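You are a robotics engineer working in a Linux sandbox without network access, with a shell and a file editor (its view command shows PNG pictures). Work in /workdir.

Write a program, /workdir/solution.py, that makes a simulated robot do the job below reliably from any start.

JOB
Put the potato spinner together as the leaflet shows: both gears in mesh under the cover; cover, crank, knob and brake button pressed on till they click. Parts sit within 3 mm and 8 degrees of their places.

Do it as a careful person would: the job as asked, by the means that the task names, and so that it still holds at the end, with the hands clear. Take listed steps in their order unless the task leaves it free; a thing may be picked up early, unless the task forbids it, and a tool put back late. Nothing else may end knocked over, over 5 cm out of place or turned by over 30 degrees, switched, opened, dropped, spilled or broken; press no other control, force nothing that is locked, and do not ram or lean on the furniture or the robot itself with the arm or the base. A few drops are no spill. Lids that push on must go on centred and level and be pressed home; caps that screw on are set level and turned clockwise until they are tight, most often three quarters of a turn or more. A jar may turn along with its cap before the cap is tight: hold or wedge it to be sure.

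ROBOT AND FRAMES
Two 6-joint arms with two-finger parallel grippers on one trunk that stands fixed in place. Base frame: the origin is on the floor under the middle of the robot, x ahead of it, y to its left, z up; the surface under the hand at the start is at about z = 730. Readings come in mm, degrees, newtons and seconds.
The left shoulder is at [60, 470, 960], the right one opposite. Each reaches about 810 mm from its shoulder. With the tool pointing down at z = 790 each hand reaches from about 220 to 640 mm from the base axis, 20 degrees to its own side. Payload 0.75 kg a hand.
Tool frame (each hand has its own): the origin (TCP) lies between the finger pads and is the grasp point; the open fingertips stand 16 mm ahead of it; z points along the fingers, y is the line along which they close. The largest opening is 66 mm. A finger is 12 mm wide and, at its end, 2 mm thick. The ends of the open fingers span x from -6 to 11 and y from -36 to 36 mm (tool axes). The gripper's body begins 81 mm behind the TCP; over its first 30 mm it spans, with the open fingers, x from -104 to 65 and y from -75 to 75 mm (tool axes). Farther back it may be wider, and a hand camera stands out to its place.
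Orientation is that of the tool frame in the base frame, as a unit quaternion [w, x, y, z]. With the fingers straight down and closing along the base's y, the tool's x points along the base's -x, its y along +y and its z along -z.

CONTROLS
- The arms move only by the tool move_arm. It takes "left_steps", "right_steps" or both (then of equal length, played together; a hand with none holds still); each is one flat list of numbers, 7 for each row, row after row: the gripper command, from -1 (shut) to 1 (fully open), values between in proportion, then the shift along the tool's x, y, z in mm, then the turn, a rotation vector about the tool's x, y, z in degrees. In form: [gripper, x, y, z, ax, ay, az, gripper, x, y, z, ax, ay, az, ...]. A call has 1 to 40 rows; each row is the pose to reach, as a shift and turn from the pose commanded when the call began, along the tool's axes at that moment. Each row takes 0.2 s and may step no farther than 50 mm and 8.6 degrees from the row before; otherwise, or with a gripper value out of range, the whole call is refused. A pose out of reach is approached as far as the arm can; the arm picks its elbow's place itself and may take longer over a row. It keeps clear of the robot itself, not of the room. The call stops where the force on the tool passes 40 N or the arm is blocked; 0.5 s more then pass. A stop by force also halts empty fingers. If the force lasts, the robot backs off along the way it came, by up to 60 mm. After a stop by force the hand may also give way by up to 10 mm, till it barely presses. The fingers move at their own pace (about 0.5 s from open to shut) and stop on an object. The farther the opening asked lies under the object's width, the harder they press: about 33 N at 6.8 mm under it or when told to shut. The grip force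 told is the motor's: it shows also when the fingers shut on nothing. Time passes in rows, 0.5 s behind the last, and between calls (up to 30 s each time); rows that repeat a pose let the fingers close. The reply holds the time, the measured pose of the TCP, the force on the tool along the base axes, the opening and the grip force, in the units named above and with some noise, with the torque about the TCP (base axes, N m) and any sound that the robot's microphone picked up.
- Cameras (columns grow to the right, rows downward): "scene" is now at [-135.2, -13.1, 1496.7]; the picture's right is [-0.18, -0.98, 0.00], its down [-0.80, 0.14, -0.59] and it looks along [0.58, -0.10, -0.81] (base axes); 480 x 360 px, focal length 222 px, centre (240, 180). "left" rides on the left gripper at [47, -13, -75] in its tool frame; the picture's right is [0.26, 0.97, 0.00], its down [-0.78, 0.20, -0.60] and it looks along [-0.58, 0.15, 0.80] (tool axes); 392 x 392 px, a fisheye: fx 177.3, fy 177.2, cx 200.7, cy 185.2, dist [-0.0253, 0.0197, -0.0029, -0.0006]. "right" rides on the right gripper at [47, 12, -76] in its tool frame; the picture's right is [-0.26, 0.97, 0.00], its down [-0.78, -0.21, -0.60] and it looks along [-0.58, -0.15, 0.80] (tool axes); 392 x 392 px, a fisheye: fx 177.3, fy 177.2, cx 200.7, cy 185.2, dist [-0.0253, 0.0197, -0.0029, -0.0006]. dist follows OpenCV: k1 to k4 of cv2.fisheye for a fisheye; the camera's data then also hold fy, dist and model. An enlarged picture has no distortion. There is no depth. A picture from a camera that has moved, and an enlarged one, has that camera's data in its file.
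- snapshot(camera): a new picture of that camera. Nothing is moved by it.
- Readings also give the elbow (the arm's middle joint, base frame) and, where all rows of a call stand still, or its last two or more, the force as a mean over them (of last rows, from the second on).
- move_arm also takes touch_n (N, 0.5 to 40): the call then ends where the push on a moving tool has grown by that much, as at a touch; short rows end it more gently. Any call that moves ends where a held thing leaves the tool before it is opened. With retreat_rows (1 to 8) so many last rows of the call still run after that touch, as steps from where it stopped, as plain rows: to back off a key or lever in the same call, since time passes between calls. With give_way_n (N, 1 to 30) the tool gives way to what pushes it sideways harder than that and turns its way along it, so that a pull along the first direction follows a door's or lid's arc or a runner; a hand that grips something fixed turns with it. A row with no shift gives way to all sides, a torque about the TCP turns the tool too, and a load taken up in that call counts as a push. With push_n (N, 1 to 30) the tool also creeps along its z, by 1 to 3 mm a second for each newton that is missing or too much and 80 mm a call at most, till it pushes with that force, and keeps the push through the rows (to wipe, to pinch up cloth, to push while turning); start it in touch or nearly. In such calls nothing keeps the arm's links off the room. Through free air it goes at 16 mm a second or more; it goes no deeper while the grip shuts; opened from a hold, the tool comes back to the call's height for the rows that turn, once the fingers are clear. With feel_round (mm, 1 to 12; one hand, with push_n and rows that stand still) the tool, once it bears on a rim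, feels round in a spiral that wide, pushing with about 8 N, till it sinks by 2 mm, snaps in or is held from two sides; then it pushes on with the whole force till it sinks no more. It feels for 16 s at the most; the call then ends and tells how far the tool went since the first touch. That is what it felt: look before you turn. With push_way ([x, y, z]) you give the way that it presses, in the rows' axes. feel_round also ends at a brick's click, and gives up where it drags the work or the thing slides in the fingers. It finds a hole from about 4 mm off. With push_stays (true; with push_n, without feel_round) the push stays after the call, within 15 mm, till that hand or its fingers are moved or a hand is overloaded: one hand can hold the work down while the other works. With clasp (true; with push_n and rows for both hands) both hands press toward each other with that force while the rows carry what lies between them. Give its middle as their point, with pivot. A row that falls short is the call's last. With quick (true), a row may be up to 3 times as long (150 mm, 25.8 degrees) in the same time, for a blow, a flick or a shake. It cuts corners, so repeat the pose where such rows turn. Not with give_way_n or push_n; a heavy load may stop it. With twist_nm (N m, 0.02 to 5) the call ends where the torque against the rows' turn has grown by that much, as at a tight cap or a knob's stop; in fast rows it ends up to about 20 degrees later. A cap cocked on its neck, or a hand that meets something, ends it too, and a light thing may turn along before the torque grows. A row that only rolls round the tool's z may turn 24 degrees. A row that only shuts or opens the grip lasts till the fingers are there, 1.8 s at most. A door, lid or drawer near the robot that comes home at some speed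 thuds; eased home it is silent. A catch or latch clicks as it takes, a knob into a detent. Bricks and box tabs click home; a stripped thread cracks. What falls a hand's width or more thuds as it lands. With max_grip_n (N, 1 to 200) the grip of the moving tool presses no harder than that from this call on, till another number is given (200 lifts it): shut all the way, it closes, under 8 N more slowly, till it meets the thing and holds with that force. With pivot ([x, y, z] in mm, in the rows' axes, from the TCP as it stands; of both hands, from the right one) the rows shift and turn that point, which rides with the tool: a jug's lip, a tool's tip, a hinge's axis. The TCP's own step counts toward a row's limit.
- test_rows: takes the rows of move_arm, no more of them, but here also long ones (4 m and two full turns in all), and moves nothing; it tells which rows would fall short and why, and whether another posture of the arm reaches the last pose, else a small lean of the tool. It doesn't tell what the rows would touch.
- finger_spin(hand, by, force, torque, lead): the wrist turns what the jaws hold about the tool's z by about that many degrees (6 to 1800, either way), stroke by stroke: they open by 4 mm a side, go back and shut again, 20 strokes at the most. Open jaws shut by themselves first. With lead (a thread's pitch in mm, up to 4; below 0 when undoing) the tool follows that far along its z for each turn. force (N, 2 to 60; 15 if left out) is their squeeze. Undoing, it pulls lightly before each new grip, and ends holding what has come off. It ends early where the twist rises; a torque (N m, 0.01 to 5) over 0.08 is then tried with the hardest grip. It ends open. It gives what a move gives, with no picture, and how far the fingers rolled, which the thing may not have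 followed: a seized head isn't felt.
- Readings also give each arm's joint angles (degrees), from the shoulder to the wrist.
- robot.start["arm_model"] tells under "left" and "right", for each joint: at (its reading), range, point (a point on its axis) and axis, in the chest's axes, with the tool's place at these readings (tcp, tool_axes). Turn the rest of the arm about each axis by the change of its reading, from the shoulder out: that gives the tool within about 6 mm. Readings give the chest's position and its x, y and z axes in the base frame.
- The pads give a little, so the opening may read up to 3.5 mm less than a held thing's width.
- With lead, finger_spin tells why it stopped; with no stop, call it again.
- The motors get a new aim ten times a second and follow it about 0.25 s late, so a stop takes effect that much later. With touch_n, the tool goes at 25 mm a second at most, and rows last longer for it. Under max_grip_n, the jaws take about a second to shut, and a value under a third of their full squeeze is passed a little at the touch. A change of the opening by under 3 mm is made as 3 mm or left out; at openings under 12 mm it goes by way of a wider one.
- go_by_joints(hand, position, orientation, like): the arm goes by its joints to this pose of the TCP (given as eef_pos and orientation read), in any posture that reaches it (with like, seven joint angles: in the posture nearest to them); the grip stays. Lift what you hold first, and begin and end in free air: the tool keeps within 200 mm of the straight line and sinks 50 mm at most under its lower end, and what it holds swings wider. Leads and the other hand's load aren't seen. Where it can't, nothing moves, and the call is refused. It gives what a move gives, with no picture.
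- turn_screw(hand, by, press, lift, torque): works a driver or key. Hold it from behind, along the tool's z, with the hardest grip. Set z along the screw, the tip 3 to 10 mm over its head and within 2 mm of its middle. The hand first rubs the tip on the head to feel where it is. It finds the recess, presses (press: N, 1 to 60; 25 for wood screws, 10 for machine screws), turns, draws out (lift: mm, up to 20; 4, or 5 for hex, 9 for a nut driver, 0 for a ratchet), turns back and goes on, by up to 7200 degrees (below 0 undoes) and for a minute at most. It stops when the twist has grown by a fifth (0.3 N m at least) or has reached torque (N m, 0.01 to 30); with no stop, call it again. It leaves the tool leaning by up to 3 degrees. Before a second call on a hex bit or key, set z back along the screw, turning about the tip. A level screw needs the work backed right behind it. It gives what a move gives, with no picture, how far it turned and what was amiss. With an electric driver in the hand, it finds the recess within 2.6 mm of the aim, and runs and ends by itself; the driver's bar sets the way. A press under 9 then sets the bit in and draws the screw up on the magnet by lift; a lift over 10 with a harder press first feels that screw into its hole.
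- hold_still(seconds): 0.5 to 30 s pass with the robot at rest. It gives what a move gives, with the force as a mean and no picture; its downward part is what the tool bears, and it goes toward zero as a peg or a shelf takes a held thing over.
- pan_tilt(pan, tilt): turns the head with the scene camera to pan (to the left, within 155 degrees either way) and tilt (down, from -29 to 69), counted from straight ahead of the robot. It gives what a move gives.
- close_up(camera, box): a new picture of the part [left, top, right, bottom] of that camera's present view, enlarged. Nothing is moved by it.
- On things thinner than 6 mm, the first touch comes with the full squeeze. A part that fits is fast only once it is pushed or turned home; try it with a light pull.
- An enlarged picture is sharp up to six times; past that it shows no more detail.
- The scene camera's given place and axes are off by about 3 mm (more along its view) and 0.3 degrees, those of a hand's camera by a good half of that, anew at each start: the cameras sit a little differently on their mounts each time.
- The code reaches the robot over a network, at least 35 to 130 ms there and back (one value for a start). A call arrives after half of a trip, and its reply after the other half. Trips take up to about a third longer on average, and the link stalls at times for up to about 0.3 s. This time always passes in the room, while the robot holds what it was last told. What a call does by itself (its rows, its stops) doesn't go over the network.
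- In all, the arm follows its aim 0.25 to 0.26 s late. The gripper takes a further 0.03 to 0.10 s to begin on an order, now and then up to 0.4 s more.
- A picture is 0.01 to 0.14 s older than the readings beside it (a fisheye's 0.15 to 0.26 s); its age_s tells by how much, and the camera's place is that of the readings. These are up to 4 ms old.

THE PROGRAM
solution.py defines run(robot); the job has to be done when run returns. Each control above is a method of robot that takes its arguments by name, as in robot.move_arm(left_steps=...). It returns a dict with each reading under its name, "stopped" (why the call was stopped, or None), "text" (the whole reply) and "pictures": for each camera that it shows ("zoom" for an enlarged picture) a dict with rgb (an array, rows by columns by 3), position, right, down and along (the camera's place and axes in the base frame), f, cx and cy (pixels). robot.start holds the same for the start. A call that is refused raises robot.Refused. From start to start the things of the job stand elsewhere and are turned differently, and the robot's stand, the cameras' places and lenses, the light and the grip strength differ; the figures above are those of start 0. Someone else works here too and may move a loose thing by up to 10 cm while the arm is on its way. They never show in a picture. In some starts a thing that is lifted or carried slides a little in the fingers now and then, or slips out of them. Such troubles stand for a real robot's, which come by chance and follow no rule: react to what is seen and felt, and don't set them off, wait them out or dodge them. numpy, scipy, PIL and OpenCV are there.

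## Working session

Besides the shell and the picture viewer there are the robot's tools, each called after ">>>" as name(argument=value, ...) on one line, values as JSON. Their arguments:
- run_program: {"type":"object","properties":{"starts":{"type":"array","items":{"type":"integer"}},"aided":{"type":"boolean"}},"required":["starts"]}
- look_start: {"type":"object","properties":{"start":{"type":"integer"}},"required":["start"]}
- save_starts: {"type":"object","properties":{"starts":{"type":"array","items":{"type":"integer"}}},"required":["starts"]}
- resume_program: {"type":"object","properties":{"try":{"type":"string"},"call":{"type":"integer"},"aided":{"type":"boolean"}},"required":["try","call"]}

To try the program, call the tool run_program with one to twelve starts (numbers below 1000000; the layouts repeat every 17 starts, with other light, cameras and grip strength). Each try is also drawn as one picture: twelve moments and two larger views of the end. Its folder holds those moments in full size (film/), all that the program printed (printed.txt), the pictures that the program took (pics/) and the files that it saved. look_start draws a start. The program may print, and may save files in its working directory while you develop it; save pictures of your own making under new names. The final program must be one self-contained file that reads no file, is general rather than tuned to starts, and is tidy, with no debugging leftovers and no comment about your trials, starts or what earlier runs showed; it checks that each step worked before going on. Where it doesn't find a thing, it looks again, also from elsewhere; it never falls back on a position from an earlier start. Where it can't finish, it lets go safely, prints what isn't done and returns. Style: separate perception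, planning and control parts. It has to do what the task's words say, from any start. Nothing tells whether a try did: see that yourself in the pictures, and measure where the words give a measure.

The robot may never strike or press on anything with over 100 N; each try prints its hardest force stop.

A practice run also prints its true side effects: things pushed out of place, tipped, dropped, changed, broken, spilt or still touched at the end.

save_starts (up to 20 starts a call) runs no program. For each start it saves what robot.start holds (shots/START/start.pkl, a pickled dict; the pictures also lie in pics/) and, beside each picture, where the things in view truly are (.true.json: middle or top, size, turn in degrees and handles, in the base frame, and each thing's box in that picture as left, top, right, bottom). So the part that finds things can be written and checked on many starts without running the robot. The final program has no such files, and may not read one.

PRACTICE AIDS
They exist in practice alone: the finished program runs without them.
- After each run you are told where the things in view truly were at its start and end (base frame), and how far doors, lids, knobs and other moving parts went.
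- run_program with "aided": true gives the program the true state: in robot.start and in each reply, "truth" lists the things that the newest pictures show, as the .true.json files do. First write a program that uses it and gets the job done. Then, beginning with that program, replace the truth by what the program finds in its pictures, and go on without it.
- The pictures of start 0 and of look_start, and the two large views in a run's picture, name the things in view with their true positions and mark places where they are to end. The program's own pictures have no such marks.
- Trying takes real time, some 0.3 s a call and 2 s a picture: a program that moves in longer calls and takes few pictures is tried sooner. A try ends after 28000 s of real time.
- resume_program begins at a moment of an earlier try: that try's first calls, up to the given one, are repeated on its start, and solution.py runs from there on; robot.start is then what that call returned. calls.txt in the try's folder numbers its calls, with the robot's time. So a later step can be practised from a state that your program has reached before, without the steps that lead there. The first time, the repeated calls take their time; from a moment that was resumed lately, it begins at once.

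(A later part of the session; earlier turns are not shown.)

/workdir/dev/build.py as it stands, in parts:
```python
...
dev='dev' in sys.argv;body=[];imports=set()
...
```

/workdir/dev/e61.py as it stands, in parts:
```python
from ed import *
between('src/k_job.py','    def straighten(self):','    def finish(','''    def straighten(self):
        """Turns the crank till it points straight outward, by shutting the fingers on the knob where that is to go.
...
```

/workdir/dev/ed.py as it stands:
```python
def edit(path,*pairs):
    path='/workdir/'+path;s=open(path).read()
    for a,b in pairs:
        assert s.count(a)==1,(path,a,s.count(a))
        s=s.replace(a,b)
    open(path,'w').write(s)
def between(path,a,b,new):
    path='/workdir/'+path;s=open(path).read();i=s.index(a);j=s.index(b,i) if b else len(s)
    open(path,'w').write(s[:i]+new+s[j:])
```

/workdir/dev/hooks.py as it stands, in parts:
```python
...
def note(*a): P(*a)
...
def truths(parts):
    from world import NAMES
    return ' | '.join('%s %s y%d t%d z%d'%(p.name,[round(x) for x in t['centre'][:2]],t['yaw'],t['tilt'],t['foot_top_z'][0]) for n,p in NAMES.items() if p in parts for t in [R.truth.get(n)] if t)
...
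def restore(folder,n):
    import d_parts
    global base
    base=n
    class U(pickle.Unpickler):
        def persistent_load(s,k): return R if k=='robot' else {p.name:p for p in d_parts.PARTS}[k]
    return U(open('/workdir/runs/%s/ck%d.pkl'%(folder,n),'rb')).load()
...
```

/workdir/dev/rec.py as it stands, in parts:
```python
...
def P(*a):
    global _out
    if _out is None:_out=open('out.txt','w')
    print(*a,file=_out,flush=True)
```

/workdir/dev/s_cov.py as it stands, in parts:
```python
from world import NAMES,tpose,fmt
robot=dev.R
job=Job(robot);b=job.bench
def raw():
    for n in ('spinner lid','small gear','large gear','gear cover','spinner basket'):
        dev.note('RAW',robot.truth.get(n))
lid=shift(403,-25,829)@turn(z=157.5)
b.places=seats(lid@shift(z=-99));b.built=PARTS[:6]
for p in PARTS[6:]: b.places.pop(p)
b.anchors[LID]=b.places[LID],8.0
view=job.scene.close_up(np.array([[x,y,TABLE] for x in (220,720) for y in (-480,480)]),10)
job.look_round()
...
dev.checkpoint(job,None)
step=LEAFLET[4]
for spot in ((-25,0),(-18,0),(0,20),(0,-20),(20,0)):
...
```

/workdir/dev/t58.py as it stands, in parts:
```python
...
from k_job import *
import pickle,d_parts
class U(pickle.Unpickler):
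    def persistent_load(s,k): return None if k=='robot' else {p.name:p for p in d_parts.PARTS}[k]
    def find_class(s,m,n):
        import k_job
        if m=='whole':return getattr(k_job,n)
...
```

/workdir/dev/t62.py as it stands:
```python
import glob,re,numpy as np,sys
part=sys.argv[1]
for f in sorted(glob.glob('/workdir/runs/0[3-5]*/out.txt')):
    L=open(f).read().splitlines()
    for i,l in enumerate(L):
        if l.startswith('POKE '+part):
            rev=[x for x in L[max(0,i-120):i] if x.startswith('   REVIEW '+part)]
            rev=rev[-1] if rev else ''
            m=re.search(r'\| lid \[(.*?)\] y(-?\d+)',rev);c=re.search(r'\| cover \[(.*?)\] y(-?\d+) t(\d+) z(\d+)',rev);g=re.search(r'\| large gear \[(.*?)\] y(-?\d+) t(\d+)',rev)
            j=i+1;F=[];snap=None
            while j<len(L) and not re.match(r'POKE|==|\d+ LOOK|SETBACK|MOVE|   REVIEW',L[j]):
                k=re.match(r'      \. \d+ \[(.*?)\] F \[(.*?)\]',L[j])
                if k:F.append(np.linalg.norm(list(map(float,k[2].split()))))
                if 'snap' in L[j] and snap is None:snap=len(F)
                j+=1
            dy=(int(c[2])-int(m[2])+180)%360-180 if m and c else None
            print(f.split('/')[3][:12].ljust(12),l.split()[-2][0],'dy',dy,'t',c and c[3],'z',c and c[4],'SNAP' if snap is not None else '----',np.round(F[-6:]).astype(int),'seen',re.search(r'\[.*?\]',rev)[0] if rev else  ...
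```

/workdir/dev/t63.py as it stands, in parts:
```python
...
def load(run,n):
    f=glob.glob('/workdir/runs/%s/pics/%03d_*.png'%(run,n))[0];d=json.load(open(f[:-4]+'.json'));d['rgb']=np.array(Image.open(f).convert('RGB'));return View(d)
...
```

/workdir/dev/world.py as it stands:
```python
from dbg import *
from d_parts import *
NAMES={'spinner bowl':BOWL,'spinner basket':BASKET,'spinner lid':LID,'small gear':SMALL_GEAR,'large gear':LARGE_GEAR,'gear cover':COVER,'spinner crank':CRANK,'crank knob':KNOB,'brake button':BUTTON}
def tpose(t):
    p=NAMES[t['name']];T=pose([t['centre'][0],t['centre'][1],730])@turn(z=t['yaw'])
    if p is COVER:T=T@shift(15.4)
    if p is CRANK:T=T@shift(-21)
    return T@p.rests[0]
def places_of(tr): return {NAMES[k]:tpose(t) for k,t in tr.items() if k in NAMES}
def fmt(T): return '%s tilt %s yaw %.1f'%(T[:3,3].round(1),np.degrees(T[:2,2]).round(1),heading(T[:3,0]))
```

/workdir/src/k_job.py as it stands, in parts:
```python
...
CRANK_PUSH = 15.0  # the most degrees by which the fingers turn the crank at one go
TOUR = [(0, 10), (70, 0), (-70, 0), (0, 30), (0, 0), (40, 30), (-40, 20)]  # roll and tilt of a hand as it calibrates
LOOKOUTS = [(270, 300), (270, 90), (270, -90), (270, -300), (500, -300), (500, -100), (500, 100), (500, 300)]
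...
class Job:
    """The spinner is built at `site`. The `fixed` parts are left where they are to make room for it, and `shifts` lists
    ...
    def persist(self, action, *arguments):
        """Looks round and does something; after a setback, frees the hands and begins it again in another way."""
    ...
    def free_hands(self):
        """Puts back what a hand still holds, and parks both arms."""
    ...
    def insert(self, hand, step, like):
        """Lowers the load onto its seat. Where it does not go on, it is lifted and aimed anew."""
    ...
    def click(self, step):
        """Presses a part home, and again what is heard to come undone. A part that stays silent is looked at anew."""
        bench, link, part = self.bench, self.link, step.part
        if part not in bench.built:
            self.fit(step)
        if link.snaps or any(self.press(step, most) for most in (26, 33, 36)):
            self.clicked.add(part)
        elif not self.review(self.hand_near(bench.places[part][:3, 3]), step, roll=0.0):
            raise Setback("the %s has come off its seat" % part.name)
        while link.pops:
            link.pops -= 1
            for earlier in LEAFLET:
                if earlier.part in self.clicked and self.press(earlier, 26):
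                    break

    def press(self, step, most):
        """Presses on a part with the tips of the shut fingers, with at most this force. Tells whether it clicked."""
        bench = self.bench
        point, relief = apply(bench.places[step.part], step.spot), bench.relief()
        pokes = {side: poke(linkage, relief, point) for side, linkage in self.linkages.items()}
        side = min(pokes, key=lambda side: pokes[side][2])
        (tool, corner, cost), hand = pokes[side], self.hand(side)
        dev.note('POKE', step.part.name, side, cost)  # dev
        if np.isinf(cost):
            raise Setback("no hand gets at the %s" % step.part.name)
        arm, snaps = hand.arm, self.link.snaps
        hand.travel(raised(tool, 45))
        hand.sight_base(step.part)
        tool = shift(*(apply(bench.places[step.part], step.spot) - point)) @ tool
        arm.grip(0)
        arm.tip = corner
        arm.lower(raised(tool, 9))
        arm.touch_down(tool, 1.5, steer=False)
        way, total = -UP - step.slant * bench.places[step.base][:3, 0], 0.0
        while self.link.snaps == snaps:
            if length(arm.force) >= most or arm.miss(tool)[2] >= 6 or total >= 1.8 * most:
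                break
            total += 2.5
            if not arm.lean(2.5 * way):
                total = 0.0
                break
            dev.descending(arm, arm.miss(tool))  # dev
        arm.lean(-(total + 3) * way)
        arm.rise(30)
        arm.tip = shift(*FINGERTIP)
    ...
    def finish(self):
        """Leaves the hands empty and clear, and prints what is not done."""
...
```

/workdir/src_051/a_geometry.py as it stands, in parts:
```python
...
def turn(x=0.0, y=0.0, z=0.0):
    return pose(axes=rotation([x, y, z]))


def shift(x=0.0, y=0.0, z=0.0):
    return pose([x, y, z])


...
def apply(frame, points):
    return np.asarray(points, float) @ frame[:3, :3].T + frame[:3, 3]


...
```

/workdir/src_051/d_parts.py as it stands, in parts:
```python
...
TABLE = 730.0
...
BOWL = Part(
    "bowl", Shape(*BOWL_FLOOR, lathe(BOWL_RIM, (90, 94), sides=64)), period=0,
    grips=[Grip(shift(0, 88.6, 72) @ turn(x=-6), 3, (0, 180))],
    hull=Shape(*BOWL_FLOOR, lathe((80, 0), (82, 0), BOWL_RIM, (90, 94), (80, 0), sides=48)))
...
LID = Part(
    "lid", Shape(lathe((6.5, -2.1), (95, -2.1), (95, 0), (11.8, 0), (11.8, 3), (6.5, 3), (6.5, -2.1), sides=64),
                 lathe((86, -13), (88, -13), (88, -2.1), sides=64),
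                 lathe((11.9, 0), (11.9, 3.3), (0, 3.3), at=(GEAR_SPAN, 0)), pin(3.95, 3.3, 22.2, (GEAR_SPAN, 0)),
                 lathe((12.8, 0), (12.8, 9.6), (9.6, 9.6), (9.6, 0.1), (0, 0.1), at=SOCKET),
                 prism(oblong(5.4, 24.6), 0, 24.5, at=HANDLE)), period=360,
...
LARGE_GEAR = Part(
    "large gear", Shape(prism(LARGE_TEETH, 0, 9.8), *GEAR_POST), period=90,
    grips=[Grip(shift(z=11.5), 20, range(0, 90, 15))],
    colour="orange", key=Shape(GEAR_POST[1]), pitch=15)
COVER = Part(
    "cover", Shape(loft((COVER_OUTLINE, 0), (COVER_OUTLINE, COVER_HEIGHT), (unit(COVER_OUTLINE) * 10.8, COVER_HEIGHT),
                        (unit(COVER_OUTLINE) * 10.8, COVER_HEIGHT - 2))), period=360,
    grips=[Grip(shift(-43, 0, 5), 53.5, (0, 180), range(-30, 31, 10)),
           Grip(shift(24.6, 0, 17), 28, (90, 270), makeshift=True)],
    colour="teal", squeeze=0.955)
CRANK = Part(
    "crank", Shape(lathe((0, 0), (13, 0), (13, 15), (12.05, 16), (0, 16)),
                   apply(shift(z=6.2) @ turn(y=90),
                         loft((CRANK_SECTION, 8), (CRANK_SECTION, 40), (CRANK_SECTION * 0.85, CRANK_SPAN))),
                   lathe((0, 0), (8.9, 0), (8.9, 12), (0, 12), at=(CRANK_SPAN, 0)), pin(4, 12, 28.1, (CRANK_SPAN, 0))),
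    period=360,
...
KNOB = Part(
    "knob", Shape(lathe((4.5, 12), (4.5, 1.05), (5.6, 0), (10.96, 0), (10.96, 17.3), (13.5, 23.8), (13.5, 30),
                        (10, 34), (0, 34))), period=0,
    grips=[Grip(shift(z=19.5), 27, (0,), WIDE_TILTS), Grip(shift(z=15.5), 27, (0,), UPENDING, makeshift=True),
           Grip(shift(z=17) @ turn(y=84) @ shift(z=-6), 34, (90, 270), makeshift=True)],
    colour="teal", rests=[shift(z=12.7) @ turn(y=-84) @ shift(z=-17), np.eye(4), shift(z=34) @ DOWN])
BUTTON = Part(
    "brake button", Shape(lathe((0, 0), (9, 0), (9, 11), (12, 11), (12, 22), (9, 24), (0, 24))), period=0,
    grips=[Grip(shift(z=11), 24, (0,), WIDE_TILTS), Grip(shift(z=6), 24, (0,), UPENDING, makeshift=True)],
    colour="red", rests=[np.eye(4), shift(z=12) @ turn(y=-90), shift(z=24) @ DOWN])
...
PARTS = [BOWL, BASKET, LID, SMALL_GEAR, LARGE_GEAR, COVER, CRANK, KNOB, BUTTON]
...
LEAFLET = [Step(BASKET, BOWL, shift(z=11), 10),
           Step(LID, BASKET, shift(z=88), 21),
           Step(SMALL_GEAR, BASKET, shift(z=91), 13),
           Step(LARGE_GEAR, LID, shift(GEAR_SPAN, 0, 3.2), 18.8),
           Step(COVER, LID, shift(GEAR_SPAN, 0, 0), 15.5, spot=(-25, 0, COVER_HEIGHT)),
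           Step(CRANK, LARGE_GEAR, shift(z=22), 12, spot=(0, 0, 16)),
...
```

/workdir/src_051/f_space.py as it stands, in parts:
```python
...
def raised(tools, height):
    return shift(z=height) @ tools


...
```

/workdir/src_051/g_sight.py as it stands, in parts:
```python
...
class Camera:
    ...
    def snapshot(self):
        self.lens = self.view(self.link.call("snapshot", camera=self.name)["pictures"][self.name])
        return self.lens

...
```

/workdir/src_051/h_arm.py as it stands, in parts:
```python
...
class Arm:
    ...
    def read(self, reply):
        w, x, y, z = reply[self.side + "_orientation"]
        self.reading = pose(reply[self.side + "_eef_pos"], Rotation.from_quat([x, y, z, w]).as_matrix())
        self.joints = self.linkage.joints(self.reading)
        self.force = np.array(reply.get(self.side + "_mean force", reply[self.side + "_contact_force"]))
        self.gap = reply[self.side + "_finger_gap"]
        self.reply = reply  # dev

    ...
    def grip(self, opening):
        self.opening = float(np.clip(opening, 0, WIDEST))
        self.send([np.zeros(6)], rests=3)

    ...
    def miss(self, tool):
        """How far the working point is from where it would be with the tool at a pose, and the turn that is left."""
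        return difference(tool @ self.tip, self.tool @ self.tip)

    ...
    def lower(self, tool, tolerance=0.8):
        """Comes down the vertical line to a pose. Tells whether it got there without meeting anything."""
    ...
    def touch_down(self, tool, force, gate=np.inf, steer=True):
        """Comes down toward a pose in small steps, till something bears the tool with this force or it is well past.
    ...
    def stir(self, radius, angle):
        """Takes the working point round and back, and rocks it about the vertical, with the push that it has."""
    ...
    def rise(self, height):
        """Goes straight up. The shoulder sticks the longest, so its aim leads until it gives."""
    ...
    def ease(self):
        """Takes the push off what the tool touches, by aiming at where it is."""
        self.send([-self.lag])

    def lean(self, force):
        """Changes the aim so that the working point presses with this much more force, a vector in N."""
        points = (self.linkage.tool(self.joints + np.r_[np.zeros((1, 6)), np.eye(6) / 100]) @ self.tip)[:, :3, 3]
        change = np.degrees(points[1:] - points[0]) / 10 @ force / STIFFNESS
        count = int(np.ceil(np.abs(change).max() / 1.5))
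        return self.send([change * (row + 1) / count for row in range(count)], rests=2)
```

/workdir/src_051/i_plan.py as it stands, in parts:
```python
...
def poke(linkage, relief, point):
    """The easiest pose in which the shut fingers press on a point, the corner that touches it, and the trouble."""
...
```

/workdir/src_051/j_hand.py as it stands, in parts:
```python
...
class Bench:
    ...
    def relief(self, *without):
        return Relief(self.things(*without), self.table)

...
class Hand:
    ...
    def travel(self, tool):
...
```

>>> resume_program(try="051_start301", call=715, aided=true)

```text
start 301: the program crashed; ended at 898 s after 0 calls; force stops 0; side effects: none; picture: runs/052_start301/film.png
truly, at the start (base frame, mm): spinner bowl middle [494.0, 43.0, 777.0], turned -16.0 degrees; spinner basket middle [541.0, 292.0, 782.0], turned -173.0 degrees; spinner lid middle [547.0, -232.0, 749.0], turned -11.0 degrees; small gear middle [250.0, 91.0, 738.0], turned 13.0 degrees; large gear middle [273.0, 229.0, 747.0], turned -75.0 degrees; gear cover middle [280.0, 346.0, 742.0], turned -150.0 degrees; spinner crank middle [316.0, -205.0, 744.0], turned 37.0 degrees; crank knob middle [316.0, 7.0, 743.0], turned -144.0 degrees; brake button middle [306.0, 114.0, 742.0], turned 27.0 degrees; yellow silk gerbera middle [385.0, -462.0, 759.0], turned 106.0 degrees; spinner leaflet middle [777.0, 68.0, 863.0], turned -89.0 degrees; yellow silk gerbera middle [495.0, -462.0, 759.0], turned 106.0 degrees
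truly, at the end (base frame, mm): spinner bowl middle [401.0, -22.0, 777.0], turned -95.0 degrees; spinner basket middle [402.0, -22.0, 793.0], turned -110.0 degrees; spinner lid middle [403.0, -23.0, 835.0], turned 158.0 degrees; small gear middle [402.0, -22.0, 840.0], turned 160.0 degrees; large gear middle [361.0, -5.0, 849.0], turned 67.0 degrees; gear cover middle [378.0, -11.0, 843.0], turned 160.0 degrees; spinner crank middle [316.0, -205.0, 744.0], turned 37.0 degrees; crank knob middle [391.0, 235.0, 743.0], turned -33.0 degrees; brake button middle [306.0, 114.0, 742.0], turned 27.0 degrees; spinner leaflet middle [777.0, 68.0, 863.0], turned -89.0 degrees; yellow silk gerbera middle [385.0, -462.0, 759.0], turned 106.0 degrees; yellow silk gerbera middle [495.0, -462.0, 759.0], turned 106.0 degrees
Traceback (most recent call last):
  File "solution.py", line 2103, in run
    try:exec(open('/workdir/dev/s_cov.py').read(),globals())
        ~~~~^^^^^^^^^^^^^^^^^^^^^^^^^^^^^^^^^^^^^^^^^^^^^^^^
  File "<string>", line 3, in <module>
  File "solution.py", line 1729, in __init__
    self.scene = Camera(self.link, "scene")
                 ~~~~~~^^^^^^^^^^^^^^^^^^^^
  File "solution.py", line 721, in __init__
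    self.lens = View(link.start["pictures"][name])
                     ~~~~~~~~~~~~~~~~~~~~~~^^^^^^
KeyError: 'scene'

During handling of the above exception, another exception occurred:

Traceback (most recent call last):
  File "solution.py", line 2105, in run
    finally:dev.close()
            ~~~~~~~~~^^
  File "/workdir/dev/hooks.py", line 67, in close
    def close(): pickle.dump(trace,open('trace.pkl','wb'));P('END',call(),'t %.0f cpu %.0f'%(trace[-1][2],time.process_time()),'MB',__import__('resource').getrusage(0).ru_maxrss//1024,truths(list(__import__('world').PARTS)))
                                                                                             ~~~~~^^^^
IndexError: list index out of range
```

>>> save_starts(starts=[301])

```text
shots/301: start.pkl, pics/000_scene.true.json, pics/000_right.true.json, pics/000_left.true.json
```

```bash
cd /workdir; python - <<'EOF'
import sys; sys.path.insert(0,'dev')
from ed import *
edit('dev/s_cov.py',('''job=Job(robot);b=job.bench
''','''import pickle
s0=pickle.load(open('/workdir/shots/301/start.pkl','rb'))
robot.start={**s0,**robot.start,'pictures':{c:robot.snapshot(camera=c)['pictures'][c] for c in('scene','left','right')}}
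job=Job(robot);b=job.bench
'''))
s=open('dev/s_cov.py').read();s=s[:s.index('step=LEAFLET[4]')]
open('dev/s_cov.py','w').write(s)
EOF
python dev/build.py dev dev/s_cov.py
```

```text
(no output)
```

>>> resume_program(try="051_start301", call=715, aided=true)

```text
start 301: the program ran to its end; ended at 955 s after 38 calls; force stops 0; side effects: none; picture: runs/054_start301/film.png
truly, at the start (base frame, mm): spinner bowl middle [494.0, 43.0, 777.0], turned -16.0 degrees; spinner basket middle [541.0, 292.0, 782.0], turned -173.0 degrees; spinner lid middle [547.0, -232.0, 749.0], turned -11.0 degrees; small gear middle [250.0, 91.0, 738.0], turned 13.0 degrees; large gear middle [273.0, 229.0, 747.0], turned -75.0 degrees; gear cover middle [280.0, 346.0, 742.0], turned -150.0 degrees; spinner crank middle [316.0, -205.0, 744.0], turned 37.0 degrees; crank knob middle [316.0, 7.0, 743.0], turned -144.0 degrees; brake button middle [306.0, 114.0, 742.0], turned 27.0 degrees; yellow silk gerbera middle [385.0, -462.0, 759.0], turned 106.0 degrees; spinner leaflet middle [777.0, 68.0, 863.0], turned -89.0 degrees; yellow silk gerbera middle [495.0, -462.0, 759.0], turned 106.0 degrees
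truly, at the end (base frame, mm): spinner bowl middle [401.0, -22.0, 777.0], turned -95.0 degrees; spinner basket middle [402.0, -22.0, 793.0], turned -110.0 degrees; spinner lid middle [403.0, -23.0, 835.0], turned 158.0 degrees; large gear middle [361.0, -5.0, 849.0], turned 67.0 degrees; gear cover middle [378.0, -11.0, 843.0], turned 160.0 degrees; spinner crank middle [316.0, -205.0, 744.0], turned 37.0 degrees; crank knob middle [391.0, 235.0, 743.0], turned -33.0 degrees; brake button middle [306.0, 114.0, 742.0], turned 27.0 degrees; spinner leaflet middle [777.0, 68.0, 863.0], turned -89.0 degrees; yellow silk gerbera middle [385.0, -462.0, 759.0], turned 106.0 degrees; yellow silk gerbera middle [495.0, -462.0, 759.0], turned 106.0 degrees
```

```bash
cd /workdir; cut -c1-330 runs/054_start301/out.txt; ls runs/054_start301/*.pkl
```

```text
5 LOOK v1 t 0 cpu 0
6 scene recognise knob v2 score 0.81 n 95 share 1.00 [400.8 248.2 738.8] tilt [-38.2 -42.3] yaw 47.9
6 scene recognise knob v3 score 0.47 n 108 share 1.00 [383.6 236.5 730.2] tilt [-0.   0.4] yaw 0.0
6 scene recognise knob v4 score 0.47 n 105 share 1.00 [381.8 237.9 764.8] tilt [-0.1 -0.3] yaw -172.5
7 scene recognise brake button v5 score 0.73 n 104 share 1.00 [304.7 114.1 728.1] tilt [-0.7 -0.2] yaw 7.5
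7 scene recognise brake button v6 score 0.46 n 101 share 1.00 [291.8 114.7 741.7] tilt [57.3  0. ] yaw -0.3
7 scene recognise brake button v7 score 0.45 n 102 share 1.00 [305.9 114.4 752.7] tilt [0.6 0.1] yaw 180.0
8 scene recognise crank v8 score 0.76 n 204 share 1.00 [ 296.2 -218.8  730.1] tilt [-0.2 -0. ] yaw 36.9
8 scene recognise crank v9 score 0.46 n 154 share 1.00 [ 287.5 -212.3  744.1] tilt [ 42.4 -38.5] yaw 47.8
8 scene recognise crank v10 score 0.42 n 155 share 1.00 [ 319.2 -182.9  742.9] tilt [ 36.  -44.5] yaw -141.0
   OFF knob [400.8 248.2 740.9] tilt [-38.2 -42.3] yaw 47.9 truth knob [391, 235] y-33 t85 z722
RAW {'name': 'spinner lid', 'centre': [403.0, -23.0, 835.0], 'size': [190.0, 190.0, 38.0], 'yaw': 158.0, 'tilt': 0, 'foot_top_z': [816.0, 854.0]}
RAW None
RAW {'name': 'large gear', 'centre': [361.0, -5.0, 849.0], 'size': [64.0, 64.0, 34.0], 'yaw': 67.0, 'tilt': 0, 'foot_top_z': [832.0, 866.0]}
RAW {'name': 'gear cover', 'centre': [378.0, -11.0, 843.0], 'size': [108.0, 77.0, 24.0], 'yaw': 160.0, 'tilt': 3, 'foot_top_z': [828.0, 858.0]}
RAW {'name': 'spinner basket', 'centre': [402.0, -22.0, 793.0], 'size': [160.0, 160.0, 104.0], 'yaw': -110.0, 'tilt': 0, 'foot_top_z': [741.0, 845.0]}
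13 l sight lid v11 score 0.62 n 727 share 0.99 [406.5 -28.7 826.2] tilt [-1.9  0.2] yaw 155.9 d [ 3.5 -3.7 -2.8 -0.1 -1.9 -1.6]
      -> [400.7 -24.  828.9] tilt [-0.1  0.1] yaw 157.0 err [ 0.5 -0.4 -0.2 -1.3  1.7 -0.5 -0.1  0.  -0.2  0.   0.  -0. ]
15 l sight lid v12 score 0.62 n 733 share 0.99 [400.8 -25.  828.9] tilt [ 1. -0.] yaw 157.6 d [ 0.  -1.  -0.1  0.1  1.   0.6]
      -> [401.7 -25.5 828.9] tilt [0.5 0.1] yaw 156.6 err [ 0.5 -0.2 -0.6 -1.3  1.8  0.7 -0.2 -0.5  0.2  0.   0.1  0. ]
17 l sight lid v13 score 0.62 n 739 share 0.98 [401.  -23.4 829.9] tilt [ 0.2 -0.2] yaw 155.8 d [-0.7  2.1  1.1  0.3 -0.3 -0.8]
      -> [401.  -24.4 829.7] tilt [ 0.1 -0.1] yaw 155.9 err [ 0.5 -0.1 -0.7 -1.3  1.8  0.5  0.3 -1.3  0.4  0.1  0.1  0. ]
19 l sight lid v14 score 0.63 n 772 share 1.00 [400.5 -24.9 829.9] tilt [-0.2 -0.3] yaw 155.7 d [-0.5 -0.5  0.2  0.2 -0.3 -0.3]
      -> [400.6 -24.9 829.7] tilt [-0.1 -0.2] yaw 155.8 err [ 0.6 -0.1 -0.7 -1.3  1.8  0.4  0.4 -1.2  0.4  0.1  0.1  0. ]
21 l sight lid v15 score 0.66 n 697 share 1.00 [401.3 -23.9 828.4] tilt [0.9 0.2] yaw 156.4 d [ 0.7  1.  -1.2 -0.4  1.1  0.6]
      -> [401.4 -24.  828.6] tilt [0.8 0.2] yaw 156.5 err [ 0.5 -0.3 -0.4 -1.2  1.6  0.2  0.2 -1.4  0.3 -0.   0.   0. ]
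22 l sight cover v16 score 0.75 n 304 share 0.98 [360.6  -6.5 829.9] tilt [1.4 0.6] yaw 158.4 d [ 1.2 -0.7  0.8 -0.4  0.6  1.9]
23 l sight cover v17 score 0.76 n 302 share 0.98 [360.6  -6.4 829.9] tilt [1.2 0.6] yaw 158.4 d [ 1.2 -0.7  0.8 -0.4  0.5  0. ]
COVER rel [-1.35  0.19  0.83  0.57 -0.3   1.87]
27 r sight lid v18 score 0.62 n 629 share 0.99 [403.7 -25.2 828.6] tilt [3.7 0.2] yaw 156.6 d [ 2.2 -1.3 -0.  -0.   2.9  0.1]
      -> [413.8 -16.9 829.1] tilt [0.3 0.1] yaw 158.2 err [ 1.2  0.1  0.2 -2.7 -2.4 -0.1  0.5  0.2  0.2  0.  -0.  -0. ]
29 r sight lid v19 score 0.60 n 665 share 0.99 [413.  -15.6 829.3] tilt [ 0.4 -0.1] yaw 159.0 d [-0.8  1.3  0.1  0.2  0.2  0.8]
      -> [413.7 -15.5 829.1] tilt [ 0.1 -0. ] yaw 158.5 err [ 1.3  0.1  0.2 -3.  -2.4  0.4  0.5  0.2  0.2 -0.  -0.1  0. ]
32 r sight lid v20 score 0.65 n 630 share 0.99 [413.1 -19.3 824.7] tilt [-1.3  1.7] yaw 157.0 d [-0.6 -3.8 -4.4 -1.7 -1.4 -1.5]
      -> [411.3 -17.  827.1] tilt [-0.8  0.6] yaw 159.2 err [ 0.9  0.   0.1 -1.8 -2.  -2.1  0.6 -0.2  0.7  0.1 -0.4 -0. ]
34 r sight lid v21 score 0.61 n 710 share 0.98 [409.2 -15.6 829.9] tilt [-2.2  0.5] yaw 159.9 d [-2.1  1.4  2.8  0.1 -1.4  0.7]
      -> [408.4 -16.8 829.5] tilt [-1.3  0.2] yaw 157.6 err [ 0.8 -0.1  0.2 -1.4 -1.7  0.   0.5 -0.5  1.   0.2 -0.3  0. ]
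36 r sight lid v22 score 0.61 n 691 share 0.99 [410.7 -17.9 829.6] tilt [0.3 0.4] yaw 158.2 d [ 2.3 -1.   0.  -0.2  1.5  0.6]
      -> [410.9 -17.5 829.4] tilt [0.2 0.3] yaw 158.2 err [ 0.8 -0.1  0.2 -1.4 -1.8  0.   0.6 -0.4  1.1  0.2 -0.3  0. ]
37 r sight cover v23 score 0.75 n 346 share 0.81 [369.6  -0.4 830. ] tilt [ 0.8 -1.6] yaw 160.2 d [1.2 0.1 0.5 1.9 0.6 0.1]
38 r sight cover v24 score 0.76 n 344 share 0.80 [369.6  -0.4 829.9] tilt [ 0.7 -1.6] yaw 160.1 d [ 1.2  0.1  0.4  1.9  0.5 -0.1]
COVER rel [-1.07 -0.53  0.39 -1.59 -1.11  1.91]
RAW {'name': 'spinner lid', 'centre': [403.0, -23.0, 835.0], 'size': [190.0, 190.0, 38.0], 'yaw': 158.0, 'tilt': 0, 'foot_top_z': [816.0, 854.0]}
RAW None
RAW {'name': 'large gear', 'centre': [361.0, -5.0, 849.0], 'size': [64.0, 64.0, 34.0], 'yaw': 67.0, 'tilt': 0, 'foot_top_z': [832.0, 866.0]}
RAW {'name': 'gear cover', 'centre': [378.0, -11.0, 843.0], 'size': [108.0, 77.0, 24.0], 'yaw': 160.0, 'tilt': 3, 'foot_top_z': [828.0, 858.0]}
RAW {'name': 'spinner basket', 'centre': [402.0, -22.0, 793.0], 'size': [160.0, 160.0, 104.0], 'yaw': -110.0, 'tilt': 0, 'foot_top_z': [741.0, 845.0]}
== checkpoint 38 None []
END 38 t 954 cpu 7 MB 258 bowl [401, -22] y-95 t0 z730 | basket [402, -22] y-110 t0 z741 | lid [403, -23] y158 t0 z816 | large gear [361, -5] y67 t0 z832 | cover [378, -11] y160 t3 z828 | crank [316, -205] y37 t0 z730 | knob [391, 235] y-33 t85 z722 | brake button [306, 114] y27 t0 z730
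runs/054_start301/ck38.pkl
runs/054_start301/trace.pkl
```

```bash
cd /workdir; for p in crank knob brake; do python dev/t62.py $p > /tmp/c.txt; echo $p $(wc -l < /tmp/c.txt) $(grep -c SNAP /tmp/c.txt); grep -A1 -e "----" /tmp/c.txt | cut -c1-130; done; python - <<'EOF'
import sys; sys.path.insert(0,'dev')
from ed import *
edit('src/k_job.py',
('''        if link.snaps or any(self.press(step, most) for most in (26, 33, 36)):
''','''        if link.snaps or any(self.press(step, most, wiggle) for most, wiggle in PRESSES):
'''),
('''TOUR = [''','''PRESSES = [(26, 0), (30, 4), (33, 6), (36, 8)]  # force and wiggle, one after the other till a part clicks
TOUR = ['''),
('''    def press(self, step, most):
        """Presses on a part with the tips of the shut fingers, with at most this force. Tells whether it clicked."""
''','''    def press(self, step, most, wiggle=0.0):
        """Presses on a part with the tips of the shut fingers, with at most this force. Tells whether it clicked.
        They first `wiggle` it by so many mm, in case it rests on an edge."""
'''),
('''        arm.touch_down(tool, 1.5, steer=False)
''','''        arm.touch_down(tool, 1.5, steer=False)
        if wiggle:
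            arm.stir(wiggle, 0.0)
            dev.wiggled(self, arm, tool)  # dev
'''))
open('dev/hooks.py','a').write('''
def wiggled(job,arm,tool):
    from world import LID,COVER,LARGE_GEAR,CRANK,KNOB,BUTTON
    R.snapshot(camera='scene');P('   WIGGLED',arm.miss(tool).round(1),arm.force.round(0),truths([LID,LARGE_GEAR,COVER,CRANK,KNOB,BUTTON]))
''')
open('dev/s_cov2.py','w').write('''robot=dev.R
job=dev.restore('054_start301',38);b=job.bench
for h in job.hands.values(): h.arm.read(robot.start);h.arm.lag[:]=0
job.free_hands()
step=LEAFLET[4]
for most,w in PRESSES[1:]:
    ok=job.press(step,most,w);robot.snapshot(camera='scene');dev.note('AFTER',ok,dev.truths(PARTS[:6]))
    if ok:break
print('clicked' if ok else 'silent',w)
''')
EOF
python dev/build.py dev dev/s_cov2.py
```

```text
crank 91 90
047_start157 r dy None t None z None ---- [14 16 20 21 24 28] seen 
047_start158 r dy -2 t 0 z 829 SNAP [13 14 17 19 21 25] seen [-0.4 -0.8  3.7  0.5  0.1 -0. ]
knob 95 87
030_start11  l dy 2 t 0 z 829 ---- [10 11 16 19 22 27] seen [ 0.5  0.5  2.7  0.9 -0.3 -0. ]
030_start11  l dy 2 t 0 z 829 SNAP [ 2  5 12  9 13 15] seen [ 0.5  0.5  2.7  0.9 -0.3 -0. ]
--
031_start23  l dy -1 t 0 z 829 ---- [ 8 12 16 19 23 26] seen [ 1.2 -0.1  2.4 -1.2 -0.9  0. ]
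031_start23  l dy -1 t 0 z 829 SNAP [15 18 21 25 28 33] seen [ 1.2 -0.1  2.4 -1.2 -0.9  0. ]
--
033_start113 l dy 0 t 0 z 829 ---- [14 13 17 19 22 26] seen [-0.  -0.3  2.8 -0.2  1.1  0. ]
033_start113 l dy 0 t 0 z 829 SNAP [ 5  7  9 13 15 18] seen [-0.  -0.3  2.8 -0.2  1.1  0. ]
--
037_start115 l dy 3 t 0 z 829 ---- [ 9 14 16 20 25 28] seen [-0.  -0.7  2.7 -1.1  0.7  0. ]
037_start115 l dy 3 t 0 z 829 SNAP [ 5 10  8 12 15 18] seen [-0.  -0.7  2.7 -1.1  0.7  0. ]
--
038_start131 r dy 2 t 0 z 829 ---- [10 12 17 21 25 28] seen [-0.5  0.3  2.3 -0.7 -2.  -0. ]
038_start131 r dy 2 t 0 z 829 ---- [15 19 24 30 32 35] seen [-0.5  0.3  2.3 -0.7 -2.  -0. ]
038_start131 r dy 2 t 0 z 829 SNAP [ 4  8 10 14 16 21] seen [-0.5  0.3  2.3 -0.7 -2.  -0. ]
--
040_start132 l dy -67 t 0 z 730 ---- [ 7 12 17 20 24 29] seen [-0.6 -0.   1.2 -2.  -0.7  0. ]
040_start132 l dy -67 t 0 z 730 SNAP [16 20 24 28 32 36] seen [-0.6 -0.   1.2 -2.  -0.7  0. ]
--
047_start157 r dy None t None z None ---- [12 16 19 22 26 28] seen 
047_start158 r dy -2 t 0 z 829 SNAP [ 3  3 10  9 14 15] seen [ 0.3 -1.   0.7  2.2 -0.7 -0. ]
brake 50 40
047_start157 r dy 1 t 0 z 829 ---- [13 15 19 22 23 26] seen [-0.6  0.8  1.7  0.7  0.3 -0. ]
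047_start157 r dy 1 t 0 z 829 ---- [19 21 23 25 28 33] seen [-0.6  0.8  1.7  0.7  0.3 -0. ]
047_start157 r dy 1 t 0 z 829 ---- [25 29 32 33 36 38] seen [-0.6  0.8  1.7  0.7  0.3 -0. ]
047_start157 r dy 0 t 0 z 829 ---- [13 14 17 22 24 27] seen [-0.   0.4  0.4  0.5  1.  -0. ]
047_start157 r dy 0 t 0 z 829 ---- [18 22 25 26 29 34] seen [-0.   0.4  0.4  0.5  1.  -0. ]
047_start157 r dy 0 t 0 z 829 ---- [23 26 27 31 35 38] seen [-0.   0.4  0.4  0.5  1.  -0. ]
047_start157 r dy 1 t 0 z 829 ---- [17 17 21 23 25 27] seen [-0.1  0.4  0.5  0.1  1.7  0. ]
047_start157 r dy 1 t 0 z 829 ---- [20 22 26 29 31 34] seen [-0.1  0.4  0.5  0.1  1.7  0. ]
047_start157 r dy 1 t 0 z 829 ---- [23 26 29 31 32 36] seen [-0.1  0.4  0.5  0.1  1.7  0. ]
047_start157 r dy 1 t 0 z 829 SNAP [ 3  3  4  5  7 11] seen [-0.6  1.6  2.7  0.7  0.4 -0. ]
047_start157 r dy 1 t 0 z 829 ---- [13 16 19 22 25 26] seen [-0.6  1.6  2.7  0.7  0.4 -0. ]
047_start158 l dy -2 t 0 z 829 SNAP [2 3 3 4 7] seen [-0.7 -0.6  2.2 -0.3 -0.7  0. ]
```

>>> resume_program(try="051_start301", call=715, aided=true)

```text
start 301: the program ran to its end; ended at 941 s after 33 calls; force stops 0; side effects: none; picture: runs/055_start301/film.png
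truly, at the start (base frame, mm): spinner bowl middle [494.0, 43.0, 777.0], turned -16.0 degrees; spinner basket middle [541.0, 292.0, 782.0], turned -173.0 degrees; spinner lid middle [547.0, -232.0, 749.0], turned -11.0 degrees; small gear middle [250.0, 91.0, 738.0], turned 13.0 degrees; large gear middle [273.0, 229.0, 747.0], turned -75.0 degrees; gear cover middle [280.0, 346.0, 742.0], turned -150.0 degrees; spinner crank middle [316.0, -205.0, 744.0], turned 37.0 degrees; crank knob middle [316.0, 7.0, 743.0], turned -144.0 degrees; brake button middle [306.0, 114.0, 742.0], turned 27.0 degrees; yellow silk gerbera middle [385.0, -462.0, 759.0], turned 106.0 degrees; spinner leaflet middle [777.0, 68.0, 863.0], turned -89.0 degrees; yellow silk gerbera middle [495.0, -462.0, 759.0], turned 106.0 degrees
truly, at the end (base frame, mm): spinner bowl middle [401.0, -22.0, 777.0], turned -95.0 degrees; spinner basket middle [402.0, -22.0, 793.0], turned -110.0 degrees; spinner lid middle [402.0, -23.0, 835.0], turned 158.0 degrees; large gear middle [360.0, -6.0, 849.0], turned 68.0 degrees; gear cover middle [375.0, -10.0, 841.0], turned 164.0 degrees; spinner crank middle [316.0, -205.0, 744.0], turned 37.0 degrees; crank knob middle [391.0, 235.0, 743.0], turned -33.0 degrees; brake button middle [306.0, 114.0, 742.0], turned 27.0 degrees; spinner leaflet middle [777.0, 68.0, 863.0], turned -89.0 degrees; yellow silk gerbera middle [385.0, -462.0, 759.0], turned 106.0 degrees; yellow silk gerbera middle [495.0, -462.0, 759.0], turned 106.0 degrees
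clicked 4
```

```bash
cd /workdir; cut -c1-260 $(ls -d runs/05*_start301 | tail -1)/out.txt
```

```text
POKE cover right 0.23813417502090964
43 r sight lid v1 score 0.68 n 502 share 0.97 [410.1 -16.3 829.4] tilt [ 0.8 -0.6] yaw 158.0 d [-0.8  1.1 -0.1  0.9  0.6 -0.2]
      -> [410.  -16.5 829.3] tilt [ 0.6 -0.5] yaw 157.9 err [ 0.9 -0.1  0.2 -1.6 -1.9  0.3  0.7 -0.4  1.1  0.2 -0.3  0. ]
      . 52 [-0.2  0.8 -7.   0.1 -0.3 -0.1] F [-3. -4.  2.] b -2
      . 53 [-0.3 -0.5 -5.8 -0.1 -0.3 -0.1] F [ 0. -1.  2.] b -2
      . 54 [-0.3 -0.7 -3.7 -0.2 -0.2 -0.1] F [0. 1. 3.] b -1
      . 55 [-0.3 -0.1 -1.9 -0.1 -0.2  0.1] F [2. 4. 7.] b 3
   WIGGLED [-1.7 -2.  -0.9 -0.3  0.  -0.5] [4. 6. 8.] lid [403, -22] y158 t0 z816 | large gear [361, -5] y68 t0 z832 | cover [376, -9] y164 t1 z828 | crank [316, -205] y37 t0 z730 | knob [391, 235] y-33 t85 z722 | brake button [306, 114] y27 t0 z730
      . 58 [-1.6 -1.9 -0.9 -0.5  0.  -0.5] F [3. 4. 8.] b 4
      . 59 [-1.  -1.3 -0.8 -0.2  0.1 -0.5] F [-1. -2.  9.] b 5
      . 60 [-0.9 -1.3 -0.8 -0.2  0.2 -0.6] F [ 2.  3. 13.] b 9
      . 61 [-0.9 -1.2 -0.6 -0.1  0.  -0.6] F [ 1.  2. 15.] b 11
      . 62 [-1.  -1.3 -0.7 -0.1  0.3 -0.6] F [ 4.  5. 19.] b 15
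      . 63 [-1.  -1.3 -0.6 -0.1  0.5 -0.7] F [ 1.  2. 21.] b 17
   ! 64 r [394.  -4. 871.] F [ 2.  4. 23.] heard: snap
      . 64 [-0.6 -1.3 -0.2 -0.   0.4 -0.7] F [ 2.  4. 23.] b 19
AFTER True bowl [401, -22] y-95 t0 z730 | basket [402, -22] y-110 t0 z741 | lid [402, -23] y158 t0 z816 | large gear [360, -6] y68 t0 z832 | cover [375, -10] y164 t0 z829
END 71 t 941 cpu 1 MB 131 bowl [401, -22] y-95 t0 z730 | basket [402, -22] y-110 t0 z741 | lid [402, -23] y158 t0 z816 | large gear [360, -6] y68 t0 z832 | cover [375, -10] y164 t0 z829 | crank [316, -205] y37 t0 z730 | knob [391, 235] y-33 t85 z722 | brake bu
```

```bash
cd /workdir; python - <<'EOF'
import sys; sys.path.insert(0,'dev')
from ed import *
edit('src/k_job.py',
('''PRESSES = [(26, 0), (30, 4), (33, 6), (36, 8)]  # force and wiggle, one after the other till a part clicks
''','''PRESSES = [(26, 0), (33, 4), (36, 6), (36, 8)]  # force and wiggle, one after the other till a part clicks
'''),
('''        They first `wiggle` it by so many mm, in case it rests on an edge."""
''','''        They first `wiggle` the cover by so many mm, as the rim of its hole can rest on the large gear's boss."""
'''),
('''        if wiggle:
''','''        if wiggle and step.part is COVER:
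'''))
open('dev/s_cov2.py','w').write('''robot=dev.R
job=dev.restore('054_start301',38);b=job.bench
for h in job.hands.values(): h.arm.read(robot.start);h.arm.lag[:]=0
job.free_hands()
step=LEAFLET[4]
ok=job.press(step,36,8);robot.snapshot(camera='scene');dev.note('AFTER',ok,dev.truths(PARTS[:6]))
hand=job.hand('right');arm=hand.arm
point=apply(b.places[COVER],(-52,0,24));tool,corner,cost=poke(arm.linkage,b.relief(),point)
hand.travel(raised(tool,45));arm.grip(0);arm.tip=corner;arm.lower(raised(tool,9));arm.touch_down(tool,4,steer=False)
y=b.places[LID][:3,1]
for sgn,n in ((1,4),(-1,9)):
    for k in range(n):
        arm.lean(2.0*sgn*y)
        if k>=n-3 or k==1:
            robot.snapshot(camera='scene');dev.note('DRAG',sgn,k,arm.miss(tool).round(1),arm.force.round(0),dev.truths([LID,COVER]))
arm.ease();arm.rise(30)
robot.snapshot(camera='scene');dev.note('END',dev.truths([LID,COVER]))
''')
EOF
python dev/build.py dev dev/s_cov2.py
```

```text
(no output)
```

>>> resume_program(try="051_start301", call=715, aided=true)

```text
start 301: the program ran to its end; ended at 981 s after 77 calls; force stops 0; side effects: none; picture: runs/056_start301/film.png
truly, at the start (base frame, mm): spinner bowl middle [494.0, 43.0, 777.0], turned -16.0 degrees; spinner basket middle [541.0, 292.0, 782.0], turned -173.0 degrees; spinner lid middle [547.0, -232.0, 749.0], turned -11.0 degrees; small gear middle [250.0, 91.0, 738.0], turned 13.0 degrees; large gear middle [273.0, 229.0, 747.0], turned -75.0 degrees; gear cover middle [280.0, 346.0, 742.0], turned -150.0 degrees; spinner crank middle [316.0, -205.0, 744.0], turned 37.0 degrees; crank knob middle [316.0, 7.0, 743.0], turned -144.0 degrees; brake button middle [306.0, 114.0, 742.0], turned 27.0 degrees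; yellow silk gerbera middle [385.0, -462.0, 759.0], turned 106.0 degrees; spinner leaflet middle [777.0, 68.0, 863.0], turned -89.0 degrees; yellow silk gerbera middle [495.0, -462.0, 759.0], turned 106.0 degrees
truly, at the end (base frame, mm): spinner bowl middle [401.0, -22.0, 777.0], turned -95.0 degrees; spinner basket middle [401.0, -22.0, 793.0], turned -110.0 degrees; spinner lid middle [401.0, -20.0, 835.0], turned 159.0 degrees; large gear middle [359.0, -3.0, 849.0], turned 68.0 degrees; gear cover middle [373.0, -8.0, 841.0], turned 162.0 degrees; spinner crank middle [316.0, -205.0, 744.0], turned 37.0 degrees; crank knob middle [391.0, 235.0, 743.0], turned -33.0 degrees; brake button middle [306.0, 114.0, 742.0], turned 27.0 degrees; spinner leaflet middle [777.0, 68.0, 863.0], turned -89.0 degrees; yellow silk gerbera middle [385.0, -462.0, 759.0], turned 106.0 degrees; yellow silk gerbera middle [495.0, -462.0, 759.0], turned 106.0 degrees
```

```bash
cd /workdir; cut -c1-200 $(ls -d runs/05*_start301 | tail -1)/out.txt
```

```text
POKE cover right 0.23813417502090964
43 r sight lid v1 score 0.68 n 505 share 0.97 [410.1 -16.4 829.4] tilt [ 0.8 -0.6] yaw 158.0 d [-0.8  1.1 -0.1  0.9  0.6 -0.2]
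      -> [410.  -16.5 829.3] tilt [ 0.6 -0.5] yaw 157.9 err [ 0.9 -0.1  0.2 -1.6 -1.9  0.3  0.7 -0.4  1.1  0.2 -0.3  0. ]
      . 51 [ 0.   0.6 -9.8  0.   0.5 -0. ] F [1. 2. 3.] b -1
      . 52 [-0.2  0.1 -7.8  0.   0.5 -0. ] F [-2. -2.  1.] b -3
      . 53 [-0.5 -1.  -6.3 -0.1  0.5 -0. ] F [0. 0. 3.] b -1
      . 54 [ 0.1  0.3 -3.7 -0.2  0.6 -0.1] F [-1.  2.  2.] b -2
      . 55 [-0.1 -0.2 -2.1 -0.2  0.6 -0.1] F [-0.  1.  4.] b 0
      . 56 [-0.2 -0.5 -2.1 -0.4  0.7 -0.1] F [1. 2. 7.] b 3
   WIGGLED [-3.5 -3.1 -0.8 -0.9  0.9 -0.1] [7. 9. 8.] lid [403, -22] y158 t0 z816 | large gear [361, -5] y68 t0 z832 | cover [375, -10] y164 t1 z828 | crank [316, -205] y37 t0 z730 | knob [391, 235] y
      . 59 [-3.3 -2.8 -0.8 -0.9  0.8  0. ] F [3. 5. 8.] b 4
      . 60 [-3.2 -2.6 -0.8 -0.9  0.8  0. ] F [ 2.  4. 10.] b 6
      . 61 [-2.7 -1.8 -0.8 -0.6  0.7 -0.2] F [ 3.  5. 13.] b 10
      . 62 [-2.7 -1.7 -0.7 -0.6  0.7 -0.2] F [ 4.  6. 17.] b 13
      . 63 [-2.7 -1.7 -0.7 -0.6  0.7 -0.2] F [ 3.  5. 19.] b 15
      . 64 [-2.6 -1.7 -0.6 -0.6  1.1 -0.4] F [ 3.  5. 22.] b 18
      . 65 [-2.  -0.9 -0.8 -0.2  0.9 -0.4] F [ 1.  2. 23.] b 19
   ! 66 r [395.  -4. 871.] F [ 5.  8. 28.] heard: snap
      . 66 [-2.3 -1.2 -0.2 -0.3  0.9 -0.5] F [ 5.  8. 28.] b 24
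AFTER True bowl [401, -22] y-95 t0 z730 | basket [402, -22] y-110 t0 z741 | lid [402, -23] y158 t0 z816 | large gear [360, -6] y68 t0 z832 | cover [374, -11] y162 t0 z829
      . 83 [-0.6  0.1 -7.4 -0.2  0.   0.1] F [3. 2. 2.] b -2
      . 84 [-0.2 -0.4 -6.8 -0.2  0.1  0.1] F [2. 0. 2.] b -2
      . 85 [ 0.4  0.5 -4.8 -0.2  0.1  0.1] F [0. 1. 2.] b -2
      . 86 [-0.5 -0.7 -2.2 -0.3  0.1  0.1] F [0. 0. 2.] b -2
      . 87 [ 0.  -0.1 -1.1 -0.3  0.1  0.1] F [2. 1. 6.] b 2
      . 88 [-0.3 -0.4 -1.  -0.4  0.3  0.1] F [-1. -2.  8.] b 4
      . 89 [-0.4 -0.9 -1.  -0.7  0.3  0.1] F [-0. -0.  8.] b 5
DRAG 1 1 [-1.6 -1.1 -1.3 -0.4  0.9 -0.3] [ 6. 10. 11.] lid [403, -23] y158 t0 z816 | cover [375, -11] y162 t0 z828
DRAG 1 2 [-1.  -0.3 -1.1 -0.1  1.1 -0.4] [ 4. 11. 10.] lid [402, -24] y159 t0 z816 | cover [374, -12] y162 t0 z828
DRAG 1 3 [-0.8  5.1 -1.   1.4  1.  -0.5] [-0.  6.  9.] lid [402, -24] y159 t0 z816 | cover [374, -12] y162 t0 z828
DRAG -1 1 [-1.1  5.  -0.8  1.   0.8 -0.3] [-1. -0. 12.] lid [402, -24] y159 t0 z816 | cover [374, -12] y162 t0 z828
DRAG -1 6 [  1.2 -15.2  -1.6  -3.5   1.   -0.2] [ 1. -2.  4.] lid [401, -20] y159 t0 z816 | cover [373, -8] y162 t0 z828
DRAG -1 7 [  6.5 -22.6  -1.6  -4.3   0.7  -0.4] [-3. -7.  3.] lid [401, -20] y159 t0 z816 | cover [373, -8] y162 t0 z828
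DRAG -1 8 [ 16.7 -32.9  -2.1  -5.4   0.4  -1.1] [-0. -2.  2.] lid [401, -20] y159 t0 z816 | cover [373, -8] y162 t0 z829
END lid [401, -20] y159 t0 z816 | cover [373, -8] y162 t0 z829
END 115 t 981 cpu 1 MB 131 bowl [401, -22] y-95 t0 z730 | basket [401, -22] y-110 t1 z739 | lid [401, -20] y159 t0 z816 | large gear [359, -3] y68 t0 z832 | cover [373, -8] y162 t0 z829 | crank [316, 
```

```bash
cd /workdir; cat > dev/s_site.py <<'EOF'
robot=dev.R
job=Job(robot);b=job.bench
job.persist(job.calibrate)
job.site=shift(470,0,TABLE)@turn(z=100)
job.persist(job.fit,LEAFLET[0])
print([p.name for p in b.built],b.places[BOWL][:3,3].round())
job.finish()
EOF
python dev/build.py dev dev/s_site.py
```

```text
(no output)
```

>>> run_program(starts=[253], aided=true)

```text
start 253: the program ran to its end; ended at 297 s after 224 calls; force stops 0; side effects: none; picture: runs/057_start253/film.png
truly, at the start (base frame, mm): spinner bowl middle [495.0, 51.0, 777.0], turned 110.0 degrees; spinner basket middle [520.0, 350.0, 782.0], turned -180.0 degrees; spinner lid middle [536.0, -234.0, 749.0], turned 13.0 degrees; small gear middle [314.0, -64.0, 738.0], turned 12.0 degrees; large gear middle [304.0, 132.0, 747.0], turned -92.0 degrees; gear cover middle [341.0, 298.0, 742.0], turned 163.0 degrees; spinner crank middle [306.0, 30.0, 744.0], turned 141.0 degrees; crank knob middle [279.0, -195.0, 743.0], turned -142.0 degrees; brake button middle [377.0, -140.0, 742.0], turned -9.0 degrees; yellow silk gerbera middle [385.0, -462.0, 759.0], turned 106.0 degrees; yellow silk gerbera middle [495.0, -462.0, 759.0], turned 106.0 degrees
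truly, at the end (base frame, mm): spinner bowl middle [474.0, 0.0, 777.0], turned 34.0 degrees; spinner basket middle [475.0, 0.0, 793.0], turned 101.0 degrees; spinner lid middle [536.0, -234.0, 749.0], turned 13.0 degrees; small gear middle [314.0, -64.0, 738.0], turned 12.0 degrees; large gear middle [304.0, 132.0, 747.0], turned -92.0 degrees; gear cover middle [341.0, 298.0, 742.0], turned 163.0 degrees; spinner crank middle [336.0, 212.0, 744.0], turned 2.0 degrees; crank knob middle [279.0, -195.0, 743.0], turned -142.0 degrees; brake button middle [323.0, -134.0, 742.0], turned 0.0 degrees; yellow silk gerbera middle [330.0, -522.0, 759.0], turned -74.0 degrees; yellow silk gerbera middle [385.0, -462.0, 759.0], turned 106.0 degrees; yellow silk gerbera middle [440.0, -522.0, 759.0], turned -74.0 degrees; wooden flower rest middle [440.0, -492.0, 746.0], turned -90.0 degrees; yellow silk gerbera middle [495.0, -462.0, 759.0], turned 106.0 degrees; yellow silk gerbera middle [550.0, -522.0, 759.0], turned -74.0 degrees; marble foot middle [450.0, -735.0, 745.0], turned 0.0 degrees
['bowl', 'basket'] [476.  -5. 730.]
Not done: the lid is not on; the small gear is not on; the large gear is not on; the cover is not on; the crank is not on; the knob is not on; the brake button is not on.
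```

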